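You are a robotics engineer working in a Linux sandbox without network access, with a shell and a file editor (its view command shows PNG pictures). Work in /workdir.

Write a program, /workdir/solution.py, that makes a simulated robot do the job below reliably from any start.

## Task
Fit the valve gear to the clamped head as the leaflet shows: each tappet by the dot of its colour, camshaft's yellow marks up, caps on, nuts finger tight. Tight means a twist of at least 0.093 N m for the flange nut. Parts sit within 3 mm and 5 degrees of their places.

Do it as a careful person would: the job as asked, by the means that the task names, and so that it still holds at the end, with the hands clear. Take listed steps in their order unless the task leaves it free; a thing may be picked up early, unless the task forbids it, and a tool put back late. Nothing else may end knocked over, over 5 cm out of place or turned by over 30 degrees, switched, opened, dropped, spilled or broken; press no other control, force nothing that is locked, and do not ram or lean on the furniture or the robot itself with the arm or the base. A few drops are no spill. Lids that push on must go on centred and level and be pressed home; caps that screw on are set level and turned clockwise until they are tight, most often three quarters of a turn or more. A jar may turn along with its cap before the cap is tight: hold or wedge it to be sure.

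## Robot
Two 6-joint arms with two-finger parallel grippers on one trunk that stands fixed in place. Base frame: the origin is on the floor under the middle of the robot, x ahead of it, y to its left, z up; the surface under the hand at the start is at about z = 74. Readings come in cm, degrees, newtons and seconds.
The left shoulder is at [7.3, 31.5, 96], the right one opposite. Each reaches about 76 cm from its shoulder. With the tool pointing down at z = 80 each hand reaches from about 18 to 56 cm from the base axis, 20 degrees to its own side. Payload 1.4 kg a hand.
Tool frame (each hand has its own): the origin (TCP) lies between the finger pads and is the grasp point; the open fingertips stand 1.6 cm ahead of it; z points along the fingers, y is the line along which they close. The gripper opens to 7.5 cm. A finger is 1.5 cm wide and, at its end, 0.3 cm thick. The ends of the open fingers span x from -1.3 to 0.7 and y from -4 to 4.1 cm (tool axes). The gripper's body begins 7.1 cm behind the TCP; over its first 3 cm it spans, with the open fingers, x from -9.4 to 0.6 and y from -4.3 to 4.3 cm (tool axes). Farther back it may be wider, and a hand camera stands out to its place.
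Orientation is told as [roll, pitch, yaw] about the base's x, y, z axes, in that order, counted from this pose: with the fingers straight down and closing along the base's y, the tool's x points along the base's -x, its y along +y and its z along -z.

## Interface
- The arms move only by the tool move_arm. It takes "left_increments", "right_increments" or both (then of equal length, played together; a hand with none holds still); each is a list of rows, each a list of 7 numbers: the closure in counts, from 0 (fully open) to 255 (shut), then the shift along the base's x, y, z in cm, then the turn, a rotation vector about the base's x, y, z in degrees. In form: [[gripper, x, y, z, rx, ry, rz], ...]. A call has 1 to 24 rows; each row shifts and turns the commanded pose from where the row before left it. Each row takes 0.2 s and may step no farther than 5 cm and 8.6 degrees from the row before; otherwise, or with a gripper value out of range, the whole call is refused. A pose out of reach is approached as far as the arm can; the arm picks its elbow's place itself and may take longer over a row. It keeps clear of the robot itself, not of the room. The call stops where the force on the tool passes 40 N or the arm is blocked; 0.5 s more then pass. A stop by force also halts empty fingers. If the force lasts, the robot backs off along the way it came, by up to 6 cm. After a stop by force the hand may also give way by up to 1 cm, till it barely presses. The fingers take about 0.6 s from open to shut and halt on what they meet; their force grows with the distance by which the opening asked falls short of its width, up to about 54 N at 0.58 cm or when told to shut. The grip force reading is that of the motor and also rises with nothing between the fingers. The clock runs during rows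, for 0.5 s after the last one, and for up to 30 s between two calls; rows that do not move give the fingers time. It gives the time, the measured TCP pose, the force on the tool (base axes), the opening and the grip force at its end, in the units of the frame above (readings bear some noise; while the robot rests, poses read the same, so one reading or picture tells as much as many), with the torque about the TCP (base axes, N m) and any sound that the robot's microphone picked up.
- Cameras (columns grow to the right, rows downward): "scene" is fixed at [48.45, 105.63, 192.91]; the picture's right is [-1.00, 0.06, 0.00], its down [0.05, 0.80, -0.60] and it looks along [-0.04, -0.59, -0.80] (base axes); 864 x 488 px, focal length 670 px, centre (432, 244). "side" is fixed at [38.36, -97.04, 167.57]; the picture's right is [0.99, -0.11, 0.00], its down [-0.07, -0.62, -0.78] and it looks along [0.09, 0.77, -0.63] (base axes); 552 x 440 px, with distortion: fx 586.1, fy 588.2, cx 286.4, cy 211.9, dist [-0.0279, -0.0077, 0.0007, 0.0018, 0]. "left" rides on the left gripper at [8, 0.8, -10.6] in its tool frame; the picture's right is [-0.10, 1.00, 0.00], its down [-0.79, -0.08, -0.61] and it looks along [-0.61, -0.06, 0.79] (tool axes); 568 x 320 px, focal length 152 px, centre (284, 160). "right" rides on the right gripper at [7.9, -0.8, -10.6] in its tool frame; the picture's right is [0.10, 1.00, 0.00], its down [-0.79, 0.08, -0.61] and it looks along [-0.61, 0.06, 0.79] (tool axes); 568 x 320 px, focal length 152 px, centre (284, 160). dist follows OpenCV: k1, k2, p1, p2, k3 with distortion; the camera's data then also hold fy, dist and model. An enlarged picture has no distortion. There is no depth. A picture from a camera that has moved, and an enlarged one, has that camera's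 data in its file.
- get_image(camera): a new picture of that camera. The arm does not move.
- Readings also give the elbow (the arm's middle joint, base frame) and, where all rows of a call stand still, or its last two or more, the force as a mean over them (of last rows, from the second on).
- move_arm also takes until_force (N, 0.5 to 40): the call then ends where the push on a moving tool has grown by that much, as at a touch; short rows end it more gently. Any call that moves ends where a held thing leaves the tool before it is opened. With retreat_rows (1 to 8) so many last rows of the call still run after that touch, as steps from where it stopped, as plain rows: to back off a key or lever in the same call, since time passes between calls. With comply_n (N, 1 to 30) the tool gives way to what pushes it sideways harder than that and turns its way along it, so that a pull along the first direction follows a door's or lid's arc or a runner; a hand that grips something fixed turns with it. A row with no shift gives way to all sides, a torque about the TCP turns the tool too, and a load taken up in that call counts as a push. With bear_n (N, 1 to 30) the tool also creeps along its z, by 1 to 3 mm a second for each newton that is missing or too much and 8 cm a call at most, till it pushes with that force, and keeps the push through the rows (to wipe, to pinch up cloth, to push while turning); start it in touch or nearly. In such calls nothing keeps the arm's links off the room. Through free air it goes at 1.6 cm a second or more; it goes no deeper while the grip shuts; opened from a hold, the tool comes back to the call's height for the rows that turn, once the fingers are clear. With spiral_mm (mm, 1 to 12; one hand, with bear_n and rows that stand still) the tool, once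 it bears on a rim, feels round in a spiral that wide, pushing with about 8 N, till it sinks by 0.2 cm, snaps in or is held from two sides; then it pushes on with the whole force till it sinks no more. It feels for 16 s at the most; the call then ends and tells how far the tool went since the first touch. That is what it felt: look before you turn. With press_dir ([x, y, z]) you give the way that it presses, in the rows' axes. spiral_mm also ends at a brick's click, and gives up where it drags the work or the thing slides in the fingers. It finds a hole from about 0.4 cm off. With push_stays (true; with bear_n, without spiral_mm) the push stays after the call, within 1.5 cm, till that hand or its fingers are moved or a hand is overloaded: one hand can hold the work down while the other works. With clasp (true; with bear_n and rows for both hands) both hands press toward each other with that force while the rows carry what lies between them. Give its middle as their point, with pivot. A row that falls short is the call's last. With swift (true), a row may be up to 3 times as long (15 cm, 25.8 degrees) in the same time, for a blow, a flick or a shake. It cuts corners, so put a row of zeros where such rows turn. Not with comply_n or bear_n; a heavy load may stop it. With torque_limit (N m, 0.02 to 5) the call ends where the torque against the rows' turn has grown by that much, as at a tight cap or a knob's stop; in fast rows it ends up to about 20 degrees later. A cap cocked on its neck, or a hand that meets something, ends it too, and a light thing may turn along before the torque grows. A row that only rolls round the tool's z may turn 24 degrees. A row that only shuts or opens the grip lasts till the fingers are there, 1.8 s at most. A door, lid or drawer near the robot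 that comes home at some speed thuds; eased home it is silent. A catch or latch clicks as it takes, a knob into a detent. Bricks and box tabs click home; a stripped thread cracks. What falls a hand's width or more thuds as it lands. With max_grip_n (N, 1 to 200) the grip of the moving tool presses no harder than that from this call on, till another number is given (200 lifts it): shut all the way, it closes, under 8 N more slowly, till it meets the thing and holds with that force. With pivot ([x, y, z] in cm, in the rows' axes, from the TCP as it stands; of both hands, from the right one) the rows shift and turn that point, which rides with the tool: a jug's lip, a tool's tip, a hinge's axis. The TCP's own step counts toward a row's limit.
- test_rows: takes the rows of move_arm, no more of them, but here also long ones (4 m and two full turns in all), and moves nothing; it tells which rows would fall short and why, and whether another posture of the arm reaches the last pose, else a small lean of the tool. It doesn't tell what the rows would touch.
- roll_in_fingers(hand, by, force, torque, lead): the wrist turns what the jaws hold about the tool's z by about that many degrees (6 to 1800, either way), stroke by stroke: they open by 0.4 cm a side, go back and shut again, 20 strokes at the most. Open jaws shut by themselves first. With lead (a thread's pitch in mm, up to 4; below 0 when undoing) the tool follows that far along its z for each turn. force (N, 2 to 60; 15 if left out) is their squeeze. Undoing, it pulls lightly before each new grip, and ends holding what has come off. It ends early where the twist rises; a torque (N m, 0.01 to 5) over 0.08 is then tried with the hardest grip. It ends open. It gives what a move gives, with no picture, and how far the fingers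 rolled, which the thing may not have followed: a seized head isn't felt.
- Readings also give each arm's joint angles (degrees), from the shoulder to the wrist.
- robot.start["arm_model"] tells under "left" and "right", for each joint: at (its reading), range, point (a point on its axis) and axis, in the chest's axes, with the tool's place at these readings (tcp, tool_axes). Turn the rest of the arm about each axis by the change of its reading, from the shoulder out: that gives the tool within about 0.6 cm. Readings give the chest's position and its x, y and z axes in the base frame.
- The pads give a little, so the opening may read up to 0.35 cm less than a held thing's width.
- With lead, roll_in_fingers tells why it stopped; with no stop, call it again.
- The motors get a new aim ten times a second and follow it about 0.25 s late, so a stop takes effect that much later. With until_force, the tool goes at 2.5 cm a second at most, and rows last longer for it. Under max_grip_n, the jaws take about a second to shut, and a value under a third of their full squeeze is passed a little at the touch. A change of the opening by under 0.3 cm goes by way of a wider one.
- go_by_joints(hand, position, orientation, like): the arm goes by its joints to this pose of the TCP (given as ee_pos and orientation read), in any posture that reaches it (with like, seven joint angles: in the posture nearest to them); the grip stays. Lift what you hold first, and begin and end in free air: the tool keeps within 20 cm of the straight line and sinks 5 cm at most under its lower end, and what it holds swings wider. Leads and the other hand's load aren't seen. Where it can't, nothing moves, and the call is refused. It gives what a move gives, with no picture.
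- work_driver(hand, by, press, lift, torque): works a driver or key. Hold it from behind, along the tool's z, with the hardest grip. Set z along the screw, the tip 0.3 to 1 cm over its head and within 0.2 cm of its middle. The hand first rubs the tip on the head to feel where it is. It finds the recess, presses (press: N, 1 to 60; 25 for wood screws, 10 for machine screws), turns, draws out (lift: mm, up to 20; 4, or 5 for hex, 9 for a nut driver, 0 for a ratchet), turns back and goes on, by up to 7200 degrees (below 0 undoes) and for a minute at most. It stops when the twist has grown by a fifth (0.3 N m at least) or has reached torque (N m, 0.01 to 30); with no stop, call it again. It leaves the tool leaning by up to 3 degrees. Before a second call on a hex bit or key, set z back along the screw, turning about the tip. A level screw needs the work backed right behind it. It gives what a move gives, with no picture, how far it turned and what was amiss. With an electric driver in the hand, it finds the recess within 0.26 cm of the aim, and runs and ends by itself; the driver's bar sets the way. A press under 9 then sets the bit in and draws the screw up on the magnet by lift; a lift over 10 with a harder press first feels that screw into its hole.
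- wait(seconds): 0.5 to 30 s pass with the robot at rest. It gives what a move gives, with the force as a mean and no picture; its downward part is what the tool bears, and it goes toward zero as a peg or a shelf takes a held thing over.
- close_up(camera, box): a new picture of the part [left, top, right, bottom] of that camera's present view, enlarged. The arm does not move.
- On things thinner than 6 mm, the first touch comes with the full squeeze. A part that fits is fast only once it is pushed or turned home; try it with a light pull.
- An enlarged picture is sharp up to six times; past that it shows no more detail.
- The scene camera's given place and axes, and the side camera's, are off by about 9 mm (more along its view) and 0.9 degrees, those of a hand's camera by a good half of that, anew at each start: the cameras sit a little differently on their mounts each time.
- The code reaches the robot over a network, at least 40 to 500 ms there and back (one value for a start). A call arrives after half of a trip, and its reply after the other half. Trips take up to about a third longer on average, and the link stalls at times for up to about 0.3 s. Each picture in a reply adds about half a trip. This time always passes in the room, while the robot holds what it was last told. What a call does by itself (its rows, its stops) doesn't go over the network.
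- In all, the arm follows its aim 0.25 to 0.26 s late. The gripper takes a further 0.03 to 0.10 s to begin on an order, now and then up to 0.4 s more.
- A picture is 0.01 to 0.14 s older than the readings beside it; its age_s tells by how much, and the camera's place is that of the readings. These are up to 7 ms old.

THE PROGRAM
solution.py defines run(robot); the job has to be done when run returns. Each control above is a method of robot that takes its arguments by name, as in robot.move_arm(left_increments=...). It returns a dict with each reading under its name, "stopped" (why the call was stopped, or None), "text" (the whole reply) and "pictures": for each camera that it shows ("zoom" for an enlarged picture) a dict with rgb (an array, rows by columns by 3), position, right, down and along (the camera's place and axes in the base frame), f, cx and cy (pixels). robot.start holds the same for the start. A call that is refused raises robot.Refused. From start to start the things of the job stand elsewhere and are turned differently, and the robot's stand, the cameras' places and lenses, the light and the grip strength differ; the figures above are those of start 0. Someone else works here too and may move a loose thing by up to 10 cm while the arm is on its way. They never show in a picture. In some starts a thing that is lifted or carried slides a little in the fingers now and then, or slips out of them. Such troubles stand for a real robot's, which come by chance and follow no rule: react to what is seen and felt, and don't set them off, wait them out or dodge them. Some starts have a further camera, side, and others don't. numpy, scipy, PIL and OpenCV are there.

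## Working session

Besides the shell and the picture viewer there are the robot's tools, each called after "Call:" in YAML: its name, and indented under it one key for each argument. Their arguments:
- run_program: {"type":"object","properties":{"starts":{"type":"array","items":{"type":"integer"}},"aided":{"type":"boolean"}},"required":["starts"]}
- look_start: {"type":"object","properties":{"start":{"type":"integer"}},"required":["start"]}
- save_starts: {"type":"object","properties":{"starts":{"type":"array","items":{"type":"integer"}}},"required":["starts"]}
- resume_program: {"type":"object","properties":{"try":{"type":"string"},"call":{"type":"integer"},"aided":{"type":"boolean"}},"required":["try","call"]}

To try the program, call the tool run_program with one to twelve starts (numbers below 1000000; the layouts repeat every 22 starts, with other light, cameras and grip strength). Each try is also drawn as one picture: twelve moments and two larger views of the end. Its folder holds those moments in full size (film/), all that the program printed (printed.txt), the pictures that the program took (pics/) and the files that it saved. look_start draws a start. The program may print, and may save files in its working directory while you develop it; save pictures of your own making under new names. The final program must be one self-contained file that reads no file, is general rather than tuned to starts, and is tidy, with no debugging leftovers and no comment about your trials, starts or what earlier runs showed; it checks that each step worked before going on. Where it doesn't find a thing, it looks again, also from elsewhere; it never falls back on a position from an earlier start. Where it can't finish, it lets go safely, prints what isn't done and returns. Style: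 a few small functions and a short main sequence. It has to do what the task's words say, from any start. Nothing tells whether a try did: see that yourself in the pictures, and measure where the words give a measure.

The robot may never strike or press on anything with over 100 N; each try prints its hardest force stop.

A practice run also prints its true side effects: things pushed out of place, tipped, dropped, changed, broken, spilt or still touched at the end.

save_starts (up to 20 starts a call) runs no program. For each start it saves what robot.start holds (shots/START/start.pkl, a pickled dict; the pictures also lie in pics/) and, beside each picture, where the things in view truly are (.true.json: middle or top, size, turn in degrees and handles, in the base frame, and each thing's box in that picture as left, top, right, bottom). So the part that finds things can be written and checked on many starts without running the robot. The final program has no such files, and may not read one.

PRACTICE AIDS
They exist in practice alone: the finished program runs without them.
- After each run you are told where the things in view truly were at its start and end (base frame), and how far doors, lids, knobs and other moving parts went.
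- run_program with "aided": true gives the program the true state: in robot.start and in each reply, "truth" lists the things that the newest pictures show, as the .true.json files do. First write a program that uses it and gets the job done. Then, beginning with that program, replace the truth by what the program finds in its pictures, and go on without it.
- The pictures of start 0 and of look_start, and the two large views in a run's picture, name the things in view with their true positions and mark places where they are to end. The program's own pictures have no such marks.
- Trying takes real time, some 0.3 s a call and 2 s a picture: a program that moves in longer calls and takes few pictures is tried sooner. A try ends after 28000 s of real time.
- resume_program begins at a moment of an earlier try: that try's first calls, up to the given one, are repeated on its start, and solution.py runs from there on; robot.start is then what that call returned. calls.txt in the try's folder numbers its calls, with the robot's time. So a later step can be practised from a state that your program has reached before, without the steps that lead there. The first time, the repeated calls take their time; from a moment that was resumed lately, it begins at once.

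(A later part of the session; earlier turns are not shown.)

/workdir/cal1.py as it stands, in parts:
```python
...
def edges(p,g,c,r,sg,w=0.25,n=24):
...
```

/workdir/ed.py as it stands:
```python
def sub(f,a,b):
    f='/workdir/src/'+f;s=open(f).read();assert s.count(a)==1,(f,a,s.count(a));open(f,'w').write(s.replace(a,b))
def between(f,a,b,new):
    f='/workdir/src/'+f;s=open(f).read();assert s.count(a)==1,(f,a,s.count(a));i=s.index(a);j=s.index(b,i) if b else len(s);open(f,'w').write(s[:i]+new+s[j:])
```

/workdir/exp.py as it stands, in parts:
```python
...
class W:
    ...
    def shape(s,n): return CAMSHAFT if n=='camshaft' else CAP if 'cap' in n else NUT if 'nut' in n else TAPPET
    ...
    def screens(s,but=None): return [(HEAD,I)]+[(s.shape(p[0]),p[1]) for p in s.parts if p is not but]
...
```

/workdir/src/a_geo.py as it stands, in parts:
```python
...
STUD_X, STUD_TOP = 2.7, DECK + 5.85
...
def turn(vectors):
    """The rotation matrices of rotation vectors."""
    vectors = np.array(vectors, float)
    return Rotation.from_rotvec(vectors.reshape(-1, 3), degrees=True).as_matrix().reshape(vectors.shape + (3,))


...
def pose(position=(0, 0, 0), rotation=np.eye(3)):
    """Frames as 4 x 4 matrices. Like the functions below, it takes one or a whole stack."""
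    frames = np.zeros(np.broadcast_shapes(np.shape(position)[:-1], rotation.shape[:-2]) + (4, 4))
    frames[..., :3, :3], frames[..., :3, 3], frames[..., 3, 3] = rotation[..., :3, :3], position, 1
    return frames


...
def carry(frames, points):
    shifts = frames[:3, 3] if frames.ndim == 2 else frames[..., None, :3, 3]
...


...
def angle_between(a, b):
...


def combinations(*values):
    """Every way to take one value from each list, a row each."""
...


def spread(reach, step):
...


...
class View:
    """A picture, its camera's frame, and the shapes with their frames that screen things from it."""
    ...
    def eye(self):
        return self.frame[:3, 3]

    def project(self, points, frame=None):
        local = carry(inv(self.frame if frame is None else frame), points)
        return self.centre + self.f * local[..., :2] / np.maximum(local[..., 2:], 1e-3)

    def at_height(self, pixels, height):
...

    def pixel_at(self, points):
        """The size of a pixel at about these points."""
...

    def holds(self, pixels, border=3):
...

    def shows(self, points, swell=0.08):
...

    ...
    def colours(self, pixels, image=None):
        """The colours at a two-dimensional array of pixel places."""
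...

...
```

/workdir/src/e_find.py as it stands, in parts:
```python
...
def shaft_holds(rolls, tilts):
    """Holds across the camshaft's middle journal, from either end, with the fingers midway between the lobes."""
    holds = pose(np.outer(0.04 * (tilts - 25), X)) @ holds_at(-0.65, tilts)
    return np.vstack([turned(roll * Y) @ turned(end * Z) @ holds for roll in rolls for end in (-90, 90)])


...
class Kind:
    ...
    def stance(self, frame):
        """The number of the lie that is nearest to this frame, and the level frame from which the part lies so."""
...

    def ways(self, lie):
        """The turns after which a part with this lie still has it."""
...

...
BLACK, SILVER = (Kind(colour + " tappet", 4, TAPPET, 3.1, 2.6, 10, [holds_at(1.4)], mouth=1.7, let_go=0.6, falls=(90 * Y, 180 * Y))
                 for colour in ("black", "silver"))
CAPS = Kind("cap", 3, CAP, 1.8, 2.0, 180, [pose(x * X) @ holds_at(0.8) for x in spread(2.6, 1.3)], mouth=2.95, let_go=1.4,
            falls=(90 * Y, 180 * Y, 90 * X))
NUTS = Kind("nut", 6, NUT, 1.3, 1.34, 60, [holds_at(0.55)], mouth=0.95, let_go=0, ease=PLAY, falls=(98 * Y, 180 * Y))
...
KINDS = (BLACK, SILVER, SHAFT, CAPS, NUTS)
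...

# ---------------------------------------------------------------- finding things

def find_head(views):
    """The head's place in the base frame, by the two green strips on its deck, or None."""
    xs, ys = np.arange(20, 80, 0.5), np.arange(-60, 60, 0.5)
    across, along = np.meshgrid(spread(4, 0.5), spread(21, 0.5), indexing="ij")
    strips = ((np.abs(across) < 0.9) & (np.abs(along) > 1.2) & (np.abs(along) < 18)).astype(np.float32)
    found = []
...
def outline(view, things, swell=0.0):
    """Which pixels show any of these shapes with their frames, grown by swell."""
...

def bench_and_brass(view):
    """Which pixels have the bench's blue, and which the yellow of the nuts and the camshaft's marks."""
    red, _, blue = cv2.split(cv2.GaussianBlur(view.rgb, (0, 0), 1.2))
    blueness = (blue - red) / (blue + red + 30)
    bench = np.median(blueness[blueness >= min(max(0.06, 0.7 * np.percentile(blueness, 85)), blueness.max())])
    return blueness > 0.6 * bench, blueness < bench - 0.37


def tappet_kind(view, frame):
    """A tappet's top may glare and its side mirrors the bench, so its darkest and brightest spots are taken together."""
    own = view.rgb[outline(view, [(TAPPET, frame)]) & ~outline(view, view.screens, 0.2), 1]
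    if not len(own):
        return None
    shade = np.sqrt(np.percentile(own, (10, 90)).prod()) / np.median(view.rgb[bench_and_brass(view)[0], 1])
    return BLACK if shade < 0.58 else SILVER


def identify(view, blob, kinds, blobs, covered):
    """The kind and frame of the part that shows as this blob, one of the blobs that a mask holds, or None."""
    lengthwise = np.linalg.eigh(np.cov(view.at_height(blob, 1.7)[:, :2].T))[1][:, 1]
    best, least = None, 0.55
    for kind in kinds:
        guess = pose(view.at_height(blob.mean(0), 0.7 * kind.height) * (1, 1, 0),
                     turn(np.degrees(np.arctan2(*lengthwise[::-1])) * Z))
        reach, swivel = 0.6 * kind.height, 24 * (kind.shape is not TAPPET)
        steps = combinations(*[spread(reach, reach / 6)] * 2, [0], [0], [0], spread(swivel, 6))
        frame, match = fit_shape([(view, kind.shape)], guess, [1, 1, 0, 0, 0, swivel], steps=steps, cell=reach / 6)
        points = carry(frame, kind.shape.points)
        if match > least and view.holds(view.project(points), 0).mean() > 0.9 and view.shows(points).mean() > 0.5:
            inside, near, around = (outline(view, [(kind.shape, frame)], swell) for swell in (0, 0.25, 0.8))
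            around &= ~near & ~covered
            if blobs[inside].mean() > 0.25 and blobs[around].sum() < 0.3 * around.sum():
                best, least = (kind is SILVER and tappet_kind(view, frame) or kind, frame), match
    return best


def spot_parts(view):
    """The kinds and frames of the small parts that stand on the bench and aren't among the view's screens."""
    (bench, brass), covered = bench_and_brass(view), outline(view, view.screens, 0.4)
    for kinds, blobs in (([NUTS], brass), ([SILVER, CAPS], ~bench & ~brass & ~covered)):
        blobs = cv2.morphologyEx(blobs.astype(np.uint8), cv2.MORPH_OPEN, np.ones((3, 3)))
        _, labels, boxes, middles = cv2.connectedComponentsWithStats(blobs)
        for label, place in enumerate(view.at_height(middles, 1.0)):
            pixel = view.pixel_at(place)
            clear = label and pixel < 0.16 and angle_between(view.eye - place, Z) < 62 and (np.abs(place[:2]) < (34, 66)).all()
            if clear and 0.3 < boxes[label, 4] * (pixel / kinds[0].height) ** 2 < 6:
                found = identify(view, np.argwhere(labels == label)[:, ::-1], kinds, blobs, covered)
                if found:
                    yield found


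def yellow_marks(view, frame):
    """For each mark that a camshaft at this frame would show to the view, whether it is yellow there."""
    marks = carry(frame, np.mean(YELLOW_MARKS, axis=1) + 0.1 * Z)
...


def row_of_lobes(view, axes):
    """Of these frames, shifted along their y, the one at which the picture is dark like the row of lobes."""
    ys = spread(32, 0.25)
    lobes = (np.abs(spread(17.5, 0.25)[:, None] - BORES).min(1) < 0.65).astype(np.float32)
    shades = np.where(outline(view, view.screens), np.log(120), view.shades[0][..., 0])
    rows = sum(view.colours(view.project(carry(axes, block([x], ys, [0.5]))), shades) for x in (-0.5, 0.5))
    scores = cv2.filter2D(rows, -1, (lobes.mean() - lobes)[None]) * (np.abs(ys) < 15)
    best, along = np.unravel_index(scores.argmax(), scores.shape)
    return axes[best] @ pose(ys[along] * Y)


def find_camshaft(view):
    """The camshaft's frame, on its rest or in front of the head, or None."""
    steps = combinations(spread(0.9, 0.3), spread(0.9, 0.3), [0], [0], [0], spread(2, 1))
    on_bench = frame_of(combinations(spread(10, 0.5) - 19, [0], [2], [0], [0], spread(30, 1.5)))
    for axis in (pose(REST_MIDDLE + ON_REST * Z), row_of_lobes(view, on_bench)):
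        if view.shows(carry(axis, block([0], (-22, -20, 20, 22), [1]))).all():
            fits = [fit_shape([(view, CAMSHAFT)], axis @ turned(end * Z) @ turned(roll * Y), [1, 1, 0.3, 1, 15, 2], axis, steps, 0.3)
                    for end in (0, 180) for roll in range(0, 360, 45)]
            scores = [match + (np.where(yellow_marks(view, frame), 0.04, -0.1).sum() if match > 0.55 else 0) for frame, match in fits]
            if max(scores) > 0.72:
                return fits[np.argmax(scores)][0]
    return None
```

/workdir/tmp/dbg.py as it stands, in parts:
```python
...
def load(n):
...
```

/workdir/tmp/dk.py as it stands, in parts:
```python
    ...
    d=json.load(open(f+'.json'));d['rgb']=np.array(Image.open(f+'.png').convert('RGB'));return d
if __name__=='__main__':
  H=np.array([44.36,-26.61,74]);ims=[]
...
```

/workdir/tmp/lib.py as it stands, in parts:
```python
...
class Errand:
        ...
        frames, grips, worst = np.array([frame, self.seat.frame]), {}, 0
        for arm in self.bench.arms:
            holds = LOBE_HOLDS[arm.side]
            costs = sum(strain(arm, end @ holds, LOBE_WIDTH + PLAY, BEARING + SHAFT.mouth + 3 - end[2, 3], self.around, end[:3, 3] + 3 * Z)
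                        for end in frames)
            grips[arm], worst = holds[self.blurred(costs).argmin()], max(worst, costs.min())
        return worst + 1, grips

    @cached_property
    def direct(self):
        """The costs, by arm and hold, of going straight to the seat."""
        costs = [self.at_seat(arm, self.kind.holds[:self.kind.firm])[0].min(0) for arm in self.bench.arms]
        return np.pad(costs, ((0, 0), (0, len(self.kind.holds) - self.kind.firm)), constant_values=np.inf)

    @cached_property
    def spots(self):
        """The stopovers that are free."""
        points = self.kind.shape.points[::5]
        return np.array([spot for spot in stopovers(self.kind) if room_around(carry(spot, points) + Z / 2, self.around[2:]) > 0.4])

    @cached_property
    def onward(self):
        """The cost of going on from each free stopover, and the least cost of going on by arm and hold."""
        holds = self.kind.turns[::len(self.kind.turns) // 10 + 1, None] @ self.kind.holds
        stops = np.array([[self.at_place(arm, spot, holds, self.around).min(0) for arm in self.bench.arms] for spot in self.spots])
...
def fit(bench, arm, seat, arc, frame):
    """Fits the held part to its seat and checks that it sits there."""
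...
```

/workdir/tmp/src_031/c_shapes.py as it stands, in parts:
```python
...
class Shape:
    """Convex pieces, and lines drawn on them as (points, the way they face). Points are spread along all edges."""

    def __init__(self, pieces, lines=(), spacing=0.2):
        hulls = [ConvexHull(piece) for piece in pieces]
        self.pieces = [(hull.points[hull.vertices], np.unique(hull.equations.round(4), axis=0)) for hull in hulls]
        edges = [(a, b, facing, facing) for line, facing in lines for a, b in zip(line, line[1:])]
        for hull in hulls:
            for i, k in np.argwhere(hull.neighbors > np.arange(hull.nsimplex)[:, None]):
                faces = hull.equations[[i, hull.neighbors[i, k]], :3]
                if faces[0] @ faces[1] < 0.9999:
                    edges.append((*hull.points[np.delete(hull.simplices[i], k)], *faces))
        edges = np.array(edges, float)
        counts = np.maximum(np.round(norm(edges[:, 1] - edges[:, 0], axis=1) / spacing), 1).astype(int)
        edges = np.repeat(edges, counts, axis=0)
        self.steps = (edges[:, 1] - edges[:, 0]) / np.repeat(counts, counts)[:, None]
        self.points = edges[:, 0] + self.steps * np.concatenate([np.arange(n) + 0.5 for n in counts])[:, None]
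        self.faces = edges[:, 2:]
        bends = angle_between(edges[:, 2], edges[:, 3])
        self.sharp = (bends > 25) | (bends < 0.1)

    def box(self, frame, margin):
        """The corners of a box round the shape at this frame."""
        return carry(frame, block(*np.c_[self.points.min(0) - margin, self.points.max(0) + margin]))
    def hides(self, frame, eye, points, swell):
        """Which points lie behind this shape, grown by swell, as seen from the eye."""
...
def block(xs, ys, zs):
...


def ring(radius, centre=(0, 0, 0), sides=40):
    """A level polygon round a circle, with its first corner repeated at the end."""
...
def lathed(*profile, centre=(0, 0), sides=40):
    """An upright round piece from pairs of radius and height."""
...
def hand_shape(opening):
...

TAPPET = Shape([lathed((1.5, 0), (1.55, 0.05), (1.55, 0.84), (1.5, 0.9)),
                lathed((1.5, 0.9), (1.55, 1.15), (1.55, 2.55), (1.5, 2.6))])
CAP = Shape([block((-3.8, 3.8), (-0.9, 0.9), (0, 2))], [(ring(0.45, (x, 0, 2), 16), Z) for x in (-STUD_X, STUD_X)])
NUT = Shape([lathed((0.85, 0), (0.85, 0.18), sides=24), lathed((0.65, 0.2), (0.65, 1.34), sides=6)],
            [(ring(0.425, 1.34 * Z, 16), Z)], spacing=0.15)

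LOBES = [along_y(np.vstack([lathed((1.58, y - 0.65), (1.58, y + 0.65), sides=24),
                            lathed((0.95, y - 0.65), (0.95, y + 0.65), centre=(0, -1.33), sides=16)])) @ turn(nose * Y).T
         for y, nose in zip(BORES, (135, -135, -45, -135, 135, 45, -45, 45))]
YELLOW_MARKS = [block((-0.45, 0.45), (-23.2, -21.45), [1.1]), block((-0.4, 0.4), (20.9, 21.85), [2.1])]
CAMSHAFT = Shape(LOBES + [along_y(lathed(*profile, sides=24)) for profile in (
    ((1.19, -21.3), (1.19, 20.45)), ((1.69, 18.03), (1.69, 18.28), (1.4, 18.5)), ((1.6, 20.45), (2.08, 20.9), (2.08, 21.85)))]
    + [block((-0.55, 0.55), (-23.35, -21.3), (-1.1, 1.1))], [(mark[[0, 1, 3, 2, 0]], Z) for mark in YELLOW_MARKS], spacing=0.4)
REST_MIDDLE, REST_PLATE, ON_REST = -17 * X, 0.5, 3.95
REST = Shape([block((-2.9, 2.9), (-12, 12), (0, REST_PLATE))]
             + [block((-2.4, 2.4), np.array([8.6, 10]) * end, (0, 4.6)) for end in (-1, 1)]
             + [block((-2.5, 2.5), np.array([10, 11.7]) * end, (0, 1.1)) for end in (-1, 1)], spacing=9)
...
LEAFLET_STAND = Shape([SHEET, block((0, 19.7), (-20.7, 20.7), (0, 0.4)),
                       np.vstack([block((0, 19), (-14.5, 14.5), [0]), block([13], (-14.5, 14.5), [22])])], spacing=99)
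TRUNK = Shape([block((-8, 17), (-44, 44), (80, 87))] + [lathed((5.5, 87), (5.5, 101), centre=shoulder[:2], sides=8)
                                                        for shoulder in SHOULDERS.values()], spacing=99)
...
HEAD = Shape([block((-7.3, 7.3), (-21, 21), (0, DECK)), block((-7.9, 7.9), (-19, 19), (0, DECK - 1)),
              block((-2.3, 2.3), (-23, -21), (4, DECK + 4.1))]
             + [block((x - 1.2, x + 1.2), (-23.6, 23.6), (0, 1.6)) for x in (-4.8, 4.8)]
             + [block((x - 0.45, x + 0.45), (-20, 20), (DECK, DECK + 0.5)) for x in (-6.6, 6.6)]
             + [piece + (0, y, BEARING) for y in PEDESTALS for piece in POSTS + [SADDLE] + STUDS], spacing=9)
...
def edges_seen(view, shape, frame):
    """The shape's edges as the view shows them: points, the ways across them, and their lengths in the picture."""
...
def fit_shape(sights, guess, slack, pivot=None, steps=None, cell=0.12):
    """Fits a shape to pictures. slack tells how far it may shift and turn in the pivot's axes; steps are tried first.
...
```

View /workdir/tmp/o.png

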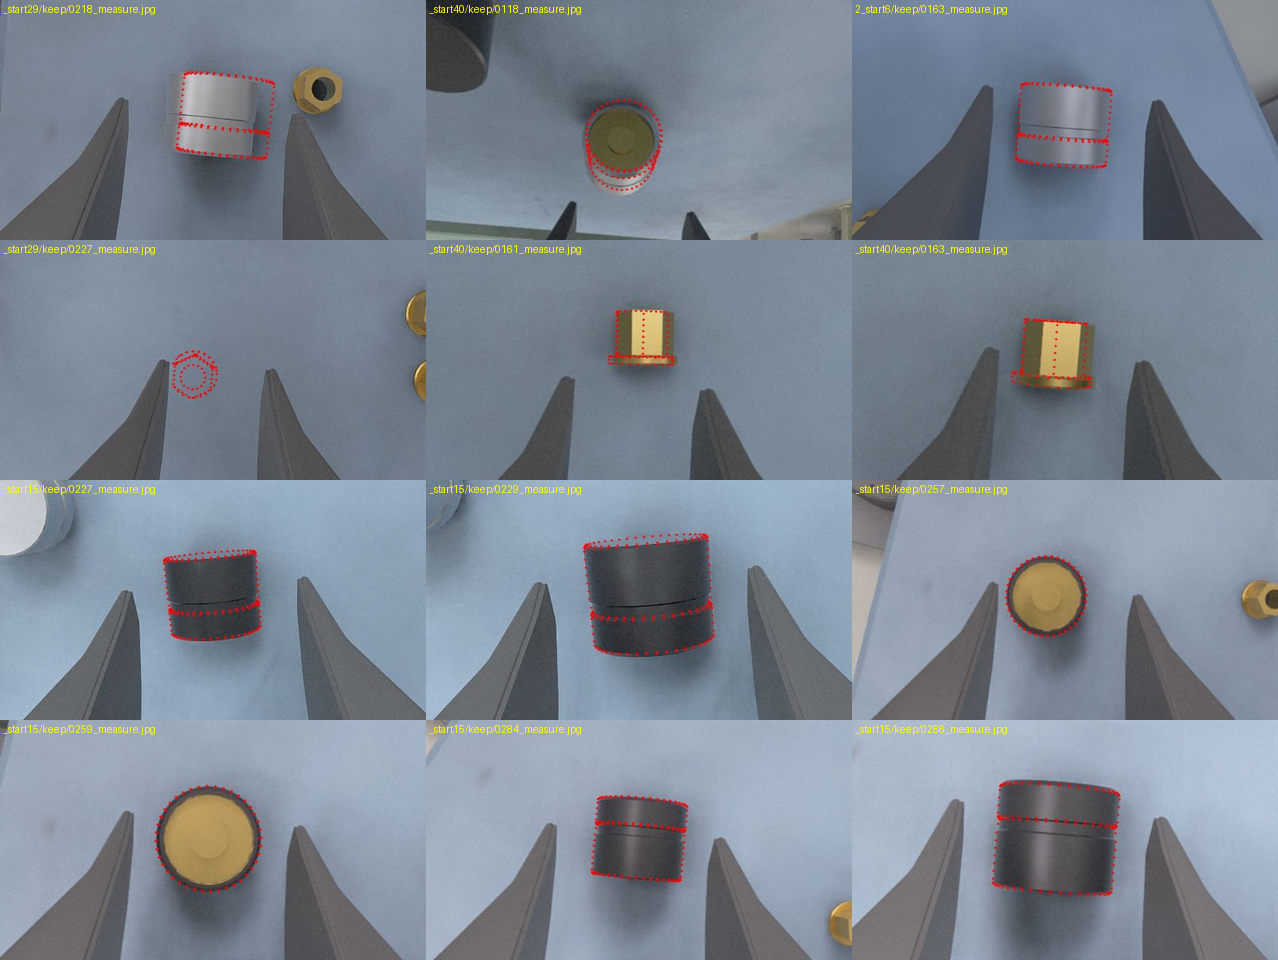

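```bash
cd /workdir; cat > tmp/raw.py <<'E'
import sys,pickle,cv2,numpy as np
ims=[]
for f in sys.argv[2:]:
    d=pickle.load(open(f,'rb'));im=(255*(d['rgb']/255)**.8).astype(np.uint8)
    p=d.get('fit',d.get('part'))[:3,3];l=np.linalg.inv(d['frame'])@np.r_[p,1];u=d['centre']+d['f']*l[:2]/l[2];r=float(sys.argv[1])*d['f']/l[2]
    M=np.array([[160/r,0,160-u[0]*160/r],[0,160/r,160-u[1]*160/r]]);im=cv2.warpAffine(im,M,(320,320),flags=cv2.INTER_CUBIC)
    cv2.putText(im,f.split('start')[1].replace('/keep/',' ')[:-4],(2,12),0,.45,(255,255,0));ims.append(im)
while len(ims)%4: ims.append(ims[0]*0)
cv2.imwrite('/workdir/tmp/o.png',np.vstack([np.hstack(ims[i:i+4]) for i in range(0,len(ims),4)])[...,::-1])
E
ls runs/032_start{7,14,15}/keep/*measure.pkl | tr '\n' ' '; python3 tmp/raw.py 3.2 runs/032_start15/keep/{0229,0286,0259}_measure.pkl runs/032_start6/keep/0163_measure.pkl runs/032_start40/keep/0118_measure.pkl $(ls runs/032_start7/keep/*measure.pkl | tail -12 | awk 'NR%2==0') $(ls runs/032_start15/keep/*measure.pkl | tail -6 | awk 'NR%2==0') runs/032_start40/keep/{0130,0132}_measure.pkl
```

```text
runs/032_start14/keep/0112_measure.pkl runs/032_start14/keep/0114_measure.pkl runs/032_start14/keep/0148_measure.pkl runs/032_start14/keep/0150_measure.pkl runs/032_start14/keep/0178_measure.pkl runs/032_start14/keep/0180_measure.pkl runs/032_start14/keep/0207_measure.pkl runs/032_start14/keep/0209_measure.pkl runs/032_start14/keep/0233_measure.pkl runs/032_start14/keep/0235_measure.pkl runs/032_start15/keep/0199_measure.pkl runs/032_start15/keep/0201_measure.pkl runs/032_start15/keep/0227_measure.pkl runs/032_start15/keep/0229_measure.pkl runs/032_start15/keep/0257_measure.pkl runs/032_start15/keep/0259_measure.pkl runs/032_start15/keep/0284_measure.pkl runs/032_start15/keep/0286_measure.pkl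 runs/032_start15/keep/0316_measure.pkl runs/032_start15/keep/0318_measure.pkl runs/032_start15/keep/0349_measure.pkl runs/032_start15/keep/0351_measure.pkl runs/032_start15/keep/0382_measure.pkl runs/032_start15/keep/0384_measure.pkl runs/032_start15/keep/0409_measure.pkl runs/032_start15/keep/0411_measure.pkl runs/032_start7/keep/0192_measure.pkl runs/032_start7/keep/0194_measure.pkl runs/032_start7/keep/0223_measure.pkl runs/032_start7/keep/0225_measure.pkl runs/032_start7/keep/0253_measure.pkl runs/032_start7/keep/0255_measure.pkl runs/032_start7/keep/0289_measure.pkl runs/032_start7/keep/0291_measure.pkl runs/032_start7/keep/0316_measure.pkl runs/032_start7/keep/0318_measure.pkl runs/032_start7/keep/0342_measure.pkl runs/032_start7/keep/0344_measure.pkl 
```

View /workdir/tmp/o.png

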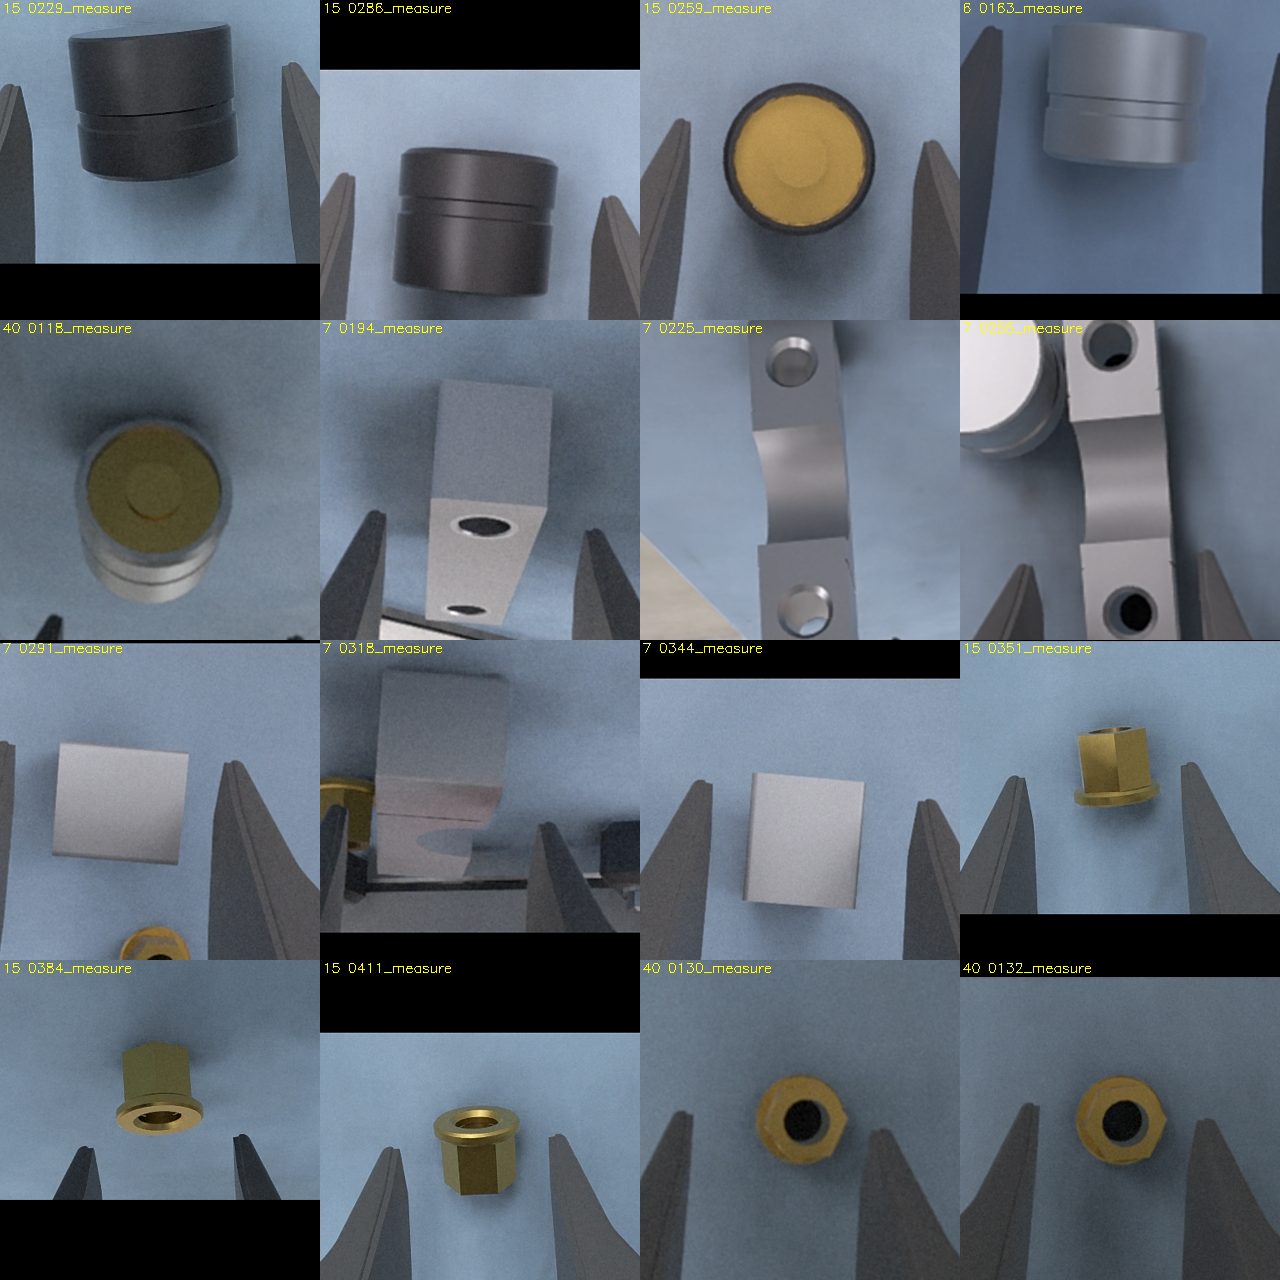

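```bash
cd /workdir; cp -r src tmp/src_032; cat > tmp/e1.py <<'E'
import sys;sys.path.insert(0,'/workdir')
from ed import *
sub('c_shapes.py','''    """Convex pieces, and lines drawn on them as (points, the way they face). Points are spread along all edges."""

    def __init__(self, pieces, lines=(), spacing=0.2):''','''    """Convex pieces, and lines drawn on them as (points, the way they face). Points are spread along all edges,
    but not within a hollow of the given radius round the y axis."""

    def __init__(self, pieces, lines=(), spacing=0.2, hollow=0.0):''')
between('c_shapes.py','        self.steps = (edges','    def box','''        steps = (edges[:, 1] - edges[:, 0]) / np.repeat(counts, counts)[:, None]
        points = edges[:, 0] + steps * np.concatenate([np.arange(n) + 0.5 for n in counts])[:, None]
        solid = norm(points[:, ::2], axis=1) >= hollow
        self.steps, self.points, self.faces = steps[solid], points[solid], edges[solid, 2:]
        bends = angle_between(self.faces[:, 0], self.faces[:, 1])
        self.sharp = (bends > 25) | (bends < 0.1)

''')
between('c_shapes.py','TAPPET = Shape','LOBES = ','''TAPPET = Shape([lathed((1.5, 0), (1.55, 0.05), (1.55, 0.84), (1.5, 0.9)),
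                lathed((1.5, 0.9), (1.55, 1.15), (1.55, 2.55), (1.5, 2.6))], [(ring(1.35), -Z)])
ARCH = ring(1.2, sides=24)[:13] @ turn(90 * X).T
CAP = Shape([block((-3.8, 3.8), (-0.9, 0.9), (0, 2))],
            [(ring(0.45, (x, 0, z), 16), (z - 1) * Z) for x in (-STUD_X, STUD_X) for z in (0, 2)]
            + [(ARCH + 0.9 * side * Y, side * Y) for side in (-1, 1)] + [(block([x], (-0.9, 0.9), [0]), -Z) for x in (-1.2, 1.2)],
            hollow=1.19)
NUT = Shape([lathed((0.85, 0), (0.85, 0.18), sides=24), lathed((0.65, 0.2), (0.65, 1.34), sides=6)],
            [(ring(0.425, 1.34 * Z, 16), Z), (ring(0.425, sides=16), -Z)], spacing=0.15)

''')
between('e_find.py','def identify','def spot_parts','''def fit_loose(view, kind, guess, reach, swivel):
    """Fits a small part that rests within reach of the guess. Returns the weight of the evidence, its frame and its match."""
    swivel *= len(kind.ways(kind.stance(guess)[0])) < 12
    cell, pivot = max(reach / 7, 0.12), pose(carry(guess, kind.height / 2 * Z))
    steps = combinations(*[spread(reach, cell)] * 2, [0], [0], [0], spread(swivel, 6))
    frame, match = fit_shape([(view, kind.shape)], guess, [0.5, 0.5, 0.1, 0, 0, swivel / 3], pivot, steps, cell)
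    evidence = (match - 0.3) * edges_seen(view, kind.shape, frame)[2].sum()
    if kind.shape is TAPPET and not brass_agrees(view, TAPPET, frame, TAPPET_ENDS).all():
        return -abs(evidence), frame, 0.0
    return evidence, frame, match


def fit_lies(view, kind, pixel, ground=0.0):
    """Fits of a small part whose middle shows at about this pixel, for every way that it can rest."""
    for lie, lying in enumerate(kind.lies):
        place = np.r_[view.at_height(pixel, ground + carry(lying, 0.6 * kind.height * Z)[2])[:2], ground]
        for yaw in range(0, 360 // len(kind.ways(lie)), 45):
            yield fit_loose(view, kind, pose(place, turn(yaw * Z)) @ lying, 0.5 * kind.height, 24)


def identify(view, blob, kinds, blobs, covered):
    """The kind and frame of the part that shows as this blob, one of the blobs that a mask holds, or None."""
    fits = [(evidence * (1 if kind.stance(frame)[0] else UPRIGHT_BIAS), kind, frame) for kind in kinds
            for evidence, frame, match in fit_lies(view, kind, blob.mean(0)) if match > 0.5]
    for _, kind, frame in sorted(fits, key=lambda fit: -fit[0]):
        points = carry(frame, kind.shape.points)
        if view.holds(view.project(points), 0).mean() > 0.9 and view.shows(points).mean() > 0.5:
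            inside, near, around = (outline(view, [(kind.shape, frame)], swell) for swell in (0, 0.25, 0.8))
            around &= ~near & ~covered
            if blobs[inside].mean() > 0.25 and blobs[around].sum() < 0.3 * around.sum():
                return kind is SILVER and tappet_kind(view, frame) or kind, frame
    return None


''')
between('e_find.py','def spot_parts','def row_of_lobes','''def spot_parts(view):
    """The kinds and frames of the small parts that lie on the bench and aren't among the view's screens."""
    (bench, brass), covered = view.bench_and_brass, outline(view, view.screens, 0.4)
    for kinds in ([NUTS], [SILVER, CAPS]):
        blobs = cv2.morphologyEx((brass if NUTS in kinds else ~bench & ~covered).astype(np.uint8), cv2.MORPH_OPEN, np.ones((3, 3)))
        _, labels, boxes, middles = cv2.connectedComponentsWithStats(blobs)
        for label, place in enumerate(view.at_height(middles, 1.0)):
            pixel = view.pixel_at(place)
            clear = label and pixel < 0.16 and angle_between(view.eye - place, Z) < 62 and (np.abs(place[:2]) < (34, 66)).all()
            if clear and 0.3 < boxes[label, 4] * (pixel / kinds[0].height) ** 2 < (2 if NUTS in kinds else 6):
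                found = identify(view, np.argwhere(labels == label)[:, ::-1], kinds, blobs, covered)
                if found:
                    covered = covered | outline(view, [(found[0].shape, found[1])], 0.3)
                    yield found


''')
between('e_find.py','def bench_and_brass','def tappet_kind','''def brass_agrees(view, shape, frame, spots):
    """For each of the shape's spots that faces the view, whether it is as yellow or as plain as it should be."""
    points, facings, yellow = map(np.array, zip(*spots))
    points, facings = carry(frame, points + 0.1 * facings), facings @ frame[:3, :3].T
    shown = view.shows(points) & ~shape.hides(frame, view.eye, points, 0) & (angle_between(view.eye - points, facings) < 65)
    brass = cv2.dilate(view.bench_and_brass[1].astype(np.uint8), np.ones((5, 5)))
    return ((view.colours(view.project(points)[None], brass)[0] > 0) == yellow)[shown]


''')
sub('e_find.py','''    own = view.rgb[outline(view, [(TAPPET, frame)]) & ~outline(view, view.screens, 0.2), 1]''','''    bench, brass = view.bench_and_brass
    own = view.rgb[outline(view, [(TAPPET, frame)]) & ~outline(view, view.screens, 0.2) & ~brass, 1]''')
sub('e_find.py','view.rgb[bench_and_brass(view)[0], 1]','view.rgb[bench, 1]')
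sub('e_find.py','yellow_marks(view, frame), 0.04','brass_agrees(view, CAMSHAFT, frame, MARKS), 0.04')
sub('e_find.py','''# ---------------------------------------------------------------- finding things
''','''# ---------------------------------------------------------------- finding things

UPRIGHT_BIAS = 1.2
TAPPET_ENDS = [(0 * Z, -Z, True), (2.6 * Z, Z, False)]  # a spot, the way it faces, and whether it is yellow
MARKS = [(mark.mean(0), Z, True) for mark in YELLOW_MARKS]

''')
sub('a_geo.py','''    def project(self''','''    @cached_property
    def bench_and_brass(self):
        """Which pixels have the bench's blue, and which the yellow of brass and of the camshaft's marks."""
        red, _, blue = cv2.split(cv2.GaussianBlur(self.rgb, (0, 0), 1.2))
        blueness = (blue - red) / (blue + red + 30)
        bench = np.median(blueness[blueness >= min(max(0.06, 0.7 * np.percentile(blueness, 85)), blueness.max())])
        return blueness > 0.6 * bench, blueness < bench - 0.37

    def project(self''')
E
python3 tmp/e1.py; python3 -c "import dev;dev.load()"
cat > tmp/lies.py <<'E'
import sys;sys.path.insert(0,'/workdir')
from tmp.lib import *
import pickle,glob,time
np.set_printoptions(precision=2,suppress=True,linewidth=220)
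KN={k.name:k for k in KINDS}
def load(f):
    d=pickle.load(open(f,'rb'));F=d['frame']
    v=View(dict(rgb=d['rgb'],f=d['f'],cx=d['centre'][0],cy=d['centre'][1],position=F[:3,3],right=F[:3,0],down=F[:3,1],along=F[:3,2]))
    return d,v
if __name__=='__main__':
  for f in sorted(glob.glob('/workdir/runs/032_start*/keep/view_*.pkl'))[int(sys.argv[1])::2]:
    d,v=load(f)
    v.screens=[(HEAD,np.eye(4)),(REST,pose(REST_MIDDLE)),(LEAFLET_STAND,d['leaflet']),(TRUNK,pose(-d['head']))]+[(CAMSHAFT,F) for n,F in d['others'] if n=='camshaft']
    if 'hand' in f: v.screens+=[(hand_shape(round(o,1)),T) for o,T in d['hand']]
    t=time.process_time();found=list(spot_parts(v));t=time.process_time()-t
    k=KN[d['kind']];P=d['part'];mid=lambda k,F:carry(F,k.height/2*Z)
    own='MISSED' if v.shows(carry(P,k.shape.points)).mean()>.6 and v.pixel_at(P[:3,3])<.16 else 'hidden';odd=[];n=0
    for kk,F in found:
        if norm(mid(kk,F)[:2]-mid(k,P)[:2])<2.2 and (kk is NUTS)==(k is NUTS):
            own='%s lie %d (%d) axis %.0f'%('ok' if kk is k else kk.name,kk.stance(F)[0],k.stance(P)[0],angle_between(F[:3,2],P[:3,2]))
            if kk is k and angle_between(F[:3,2],P[:3,2])<35: own='good'
        else:
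            m=[(nn,G) for nn,G in d['others'] if norm(G[:2,3]-mid(kk,F)[:2])<1.5]
            if m and m[0][0]==kk.name and not kk.stance(F)[0]: n+=1
            else: odd.append((kk.name,int(kk.stance(F)[0]),F[:2,3].round().tolist(),m[0][0] if m else None))
    print(f.split('start')[1].replace('/keep/view_',' ')[:-4],'px %.2f'%v.pixel_at(P[:3,3]),own,'|',n,odd or '','%.0fs'%t,flush=True)
E
(timeout 560 python3 tmp/lies.py 0 > tmp/l0.txt & timeout 560 python3 tmp/lies.py 1 > tmp/l1.txt; wait); cat tmp/l0.txt tmp/l1.txt | sort -n | grep -v "good | [0-9]*  \|hidden | [0-9]*  "; cat tmp/l?.txt | grep -c good; cat tmp/l?.txt | wc -l
```

```text
4 0258_cap1_side px 0.06 MISSED | 0  0s
4 0324_cap1_scene px 0.08 MISSED | 8  7s
4 0325_cap1_side px 0.06 MISSED | 0  0s
4 0391_cap1_scene px 0.08 MISSED | 8  8s
4 0392_cap1_side px 0.06 MISSED | 0  0s
4 0421_cap0_side px 0.07 MISSED | 1  2s
4 0424_cap0_hand px 0.12 good | 5 [('black tappet', 1, [-9.0, 45.0], 'black tappet')] 12s
6 0157_sil1_side px 0.07 good | 5 [('nut', 0, [-21.0, -37.0], None)] 5s
6 0160_sil1_hand px 0.11 ok lie 1 (1) axis 95 | 5  3s
6 0167_silX_side px 0.07 ok lie 0 (1) axis 90 | 5 [('nut', 0, [-21.0, -37.0], None)] 5s
6 0170_silX_hand px 0.11 MISSED | 5  3s
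6 0187_nutX_scene px 0.05 MISSED | 4 [('silver tappet', 1, [-20.0, -36.0], None)] 4s
6 0188_nutX_side px 0.07 ok lie 0 (1) axis 70 | 4 [('silver tappet', 0, [-20.0, -37.0], None)] 5s
6 0191_nutX_hand px 0.10 MISSED | 4 [('nut', 0, [-20.0, -46.0], None), ('silver tappet', 1, [-20.0, -37.0], None)] 3s
7 0214_cap1_scene px 0.06 MISSED | 7  5s
7 0218_cap1_hand px 0.11 ok lie 1 (1) axis 177 | 4 [('silver tappet', 1, [2.0, -49.0], None)] 6s
7 0246_cap2_scene px 0.05 MISSED | 3  7s
7 0250_cap2_hand px 0.10 ok lie 0 (2) axis 180 | 3  10s
7 0281_cap1_scene px 0.06 MISSED | 7  5s
7 0285_cap1_hand px 0.11 good | 4 [('silver tappet', 1, [2.0, -49.0], None)] 4s
7 0313_cap3_hand px 0.10 good | 6 [('nut', 1, [2.0, -27.0], 'nut')] 8s
7 0335_cap1_scene px 0.07 MISSED | 7  4s
14 0134_bla1_scene px 0.05 hidden | 3 [('nut', 1, [-12.0, 30.0], None)] 9s
14 0138_bla1_hand px 0.10 ok lie 1 (1) axis 179 | 5  11s
14 0140_blaX_scene px 0.05 ok lie 0 (1) axis 90 | 3 [('nut', 0, [-12.0, 29.0], None)] 9s
14 0141_blaX_side px 0.08 MISSED | 2  6s
14 0169_nut1_scene px 0.06 ok lie 0 (1) axis 98 | 5  3s
14 0170_nut1_side px 0.07 ok lie 0 (1) axis 98 | 3  2s
14 0173_nut1_hand px 0.11 ok lie 0 (1) axis 98 | 6  7s
14 0200_nut2_scene px 0.05 good | 4 [('nut', 0, [-12.0, 29.0], None), ('black tappet', 1, [-12.0, 30.0], None)] 9s
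14 0201_nut2_side px 0.08 good | 2 [('black tappet', 1, [-11.0, 28.0], None)] 10s
14 0204_nut2_hand px 0.11 ok lie 0 (2) axis 180 | 4 [('black tappet', 1, [-13.0, 30.0], None)] 12s
14 0226_nut1_scene px 0.05 good | 4 [('nut', 0, [-12.0, 29.0], None), ('black tappet', 1, [-12.0, 30.0], None)] 11s
14 0227_nut1_side px 0.08 good | 2 [('black tappet', 1, [-11.0, 28.0], None)] 11s
14 0230_nut1_hand px 0.10 MISSED | 4 [('black tappet', 1, [-13.0, 30.0], None)] 13s
15 0220_bla1_scene px 0.04 ok lie 1 (1) axis 180 | 4  11s
15 0221_bla1_side px 0.10 ok lie 0 (1) axis 90 | 5  12s
15 0224_bla1_hand px 0.10 ok lie 1 (1) axis 179 | 5  13s
15 0343_nut1_side px 0.10 ok lie 0 (1) axis 98 | 5  11s
15 0346_nut1_hand px 0.10 MISSED | 5  13s
15 0377_nut2_hand px 0.11 ok lie 0 (2) axis 180 | 3 [('silver tappet', 0, [-0.0, -43.0], None)] 3s
15 0403_nut1_side px 0.10 MISSED | 5  11s
15 0406_nut1_hand px 0.10 ok lie 0 (1) axis 98 | 5  12s
15 0436_nut0_hand px 0.13 good | 7 [('nut', 1, [4.0, -34.0], 'nut')] 7s
18 0141_cap2_hand px 0.10 ok lie 0 (2) axis 180 | 6  7s
18 0166_cap1_scene px 0.05 ok lie 1 (1) axis 90 | 6 [('black tappet', 1, [-2.0, -23.0], None)] 14s
18 0167_cap1_side px 0.08 MISSED | 5  5s
18 0170_cap1_hand px 0.10 good | 7 [('silver tappet', 0, [1.0, -45.0], None)] 7s
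18 0197_cap3_scene px 0.06 good | 8 [('black tappet', 1, [-2.0, -23.0], None)] 11s
18 0230_cap1_scene px 0.05 MISSED | 0  0s
18 0231_cap1_side px 0.07 MISSED | 2 [('cap', 3, [-5.0, 41.0], None)] 6s
18 0258_cap0_scene px 0.06 MISSED | 1  2s
21 0179_sil1_side px 0.08 ok lie 0 (1) axis 90 | 6  3s
21 0180_sil1_scene px 0.06 MISSED | 6  7s
21 0189_silX_side px 0.08 ok lie 0 (1) axis 90 | 6  3s
21 0190_silX_scene px 0.06 MISSED | 6  4s
21 0216_nut1_side px 0.09 ok lie 0 (1) axis 98 | 6  7s
21 0217_nut1_scene px 0.06 ok lie 0 (1) axis 98 | 4  14s
21 0222_nutX_side px 0.09 ok lie 0 (1) axis 98 | 6  7s
21 0223_nutX_scene px 0.06 ok lie 0 (1) axis 98 | 4  13s
21 0226_nutX_hand px 0.10 ok lie 1 (1) axis 88 | 6  6s
29 0230_nutX_scene px 0.08 MISSED | 8 [('nut', 0, [-3.0, -36.0], None), ('silver tappet', 0, [-19.0, -29.0], None)] 8s
29 0233_nutX_hand px 0.11 MISSED | 6 [('nut', 0, [-3.0, -36.0], None), ('silver tappet', 1, [-20.0, -30.0], None)] 7s
37 0246_cap1_scene px 0.06 MISSED | 3  3s
37 0314_cap1_scene px 0.06 MISSED | 3  3s
37 0335_capX_scene px 0.06 MISSED | 3  3s
40 0109_sil1_side px 0.07 ok lie 0 (1) axis 90 | 4 [('nut', 0, [-11.0, 37.0], None)] 9s
40 0110_sil1_scene px 0.06 MISSED | 0  0s
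40 0113_sil1_hand px 0.11 MISSED | 5  11s
40 0122_silX_side px 0.07 ok lie 0 (1) axis 90 | 4 [('nut', 0, [-11.0, 37.0], None)] 9s
40 0123_silX_scene px 0.06 MISSED | 0  0s
40 0126_silX_hand px 0.11 MISSED | 5  9s
40 0154_nut1_side px 0.09 ok lie 0 (1) axis 98 | 7  6s
40 0155_nut1_scene px 0.05 ok lie 0 (1) axis 98 | 5  8s
40 0158_nut1_hand px 0.11 ok lie 0 (1) axis 98 | 6 [('nut', 1, [7.0, -39.0], 'nut')] 7s
40 0181_nutX_side px 0.07 ok lie 0 (2) axis 168 | 4 [('silver tappet', 1, [-10.0, 37.0], None)] 7s
40 0182_nutX_scene px 0.06 MISSED | 0  0s
40 0185_nutX_hand px 0.10 MISSED | 5  10s
83
153
```

```bash
cd /workdir; grep -n "def fit_loose\|def fit_lies\|def brass_agrees\|def bench_and_brass" src/*.py; cat tmp/l0.txt tmp/l1.txt | wc -l; R=runs/032_start; python3 tmp/raw.py 5 ${R}4/keep/view_0258*  ${R}4/keep/view_0324* ${R}7/keep/view_0214* ${R}7/keep/view_0246* ${R}7/keep/view_0250* ${R}37/keep/view_0246* ${R}18/keep/view_0167* ${R}18/keep/view_0258* ${R}21/keep/view_0180* ${R}21/keep/view_0179* ${R}40/keep/view_0113* ${R}14/keep/view_0140* ${R}14/keep/view_0169* ${R}14/keep/view_0173* ${R}15/keep/view_0346* ${R}15/keep/view_0377*
```

```text
src/a_geo.py:125:    def bench_and_brass(self):
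src/e_find.py:132:def brass_agrees(view, shape, frame, spots):
src/e_find.py:151:def fit_loose(view, kind, guess, reach, swivel):
src/e_find.py:163:def fit_lies(view, kind, pixel, ground=0.0):
153
```

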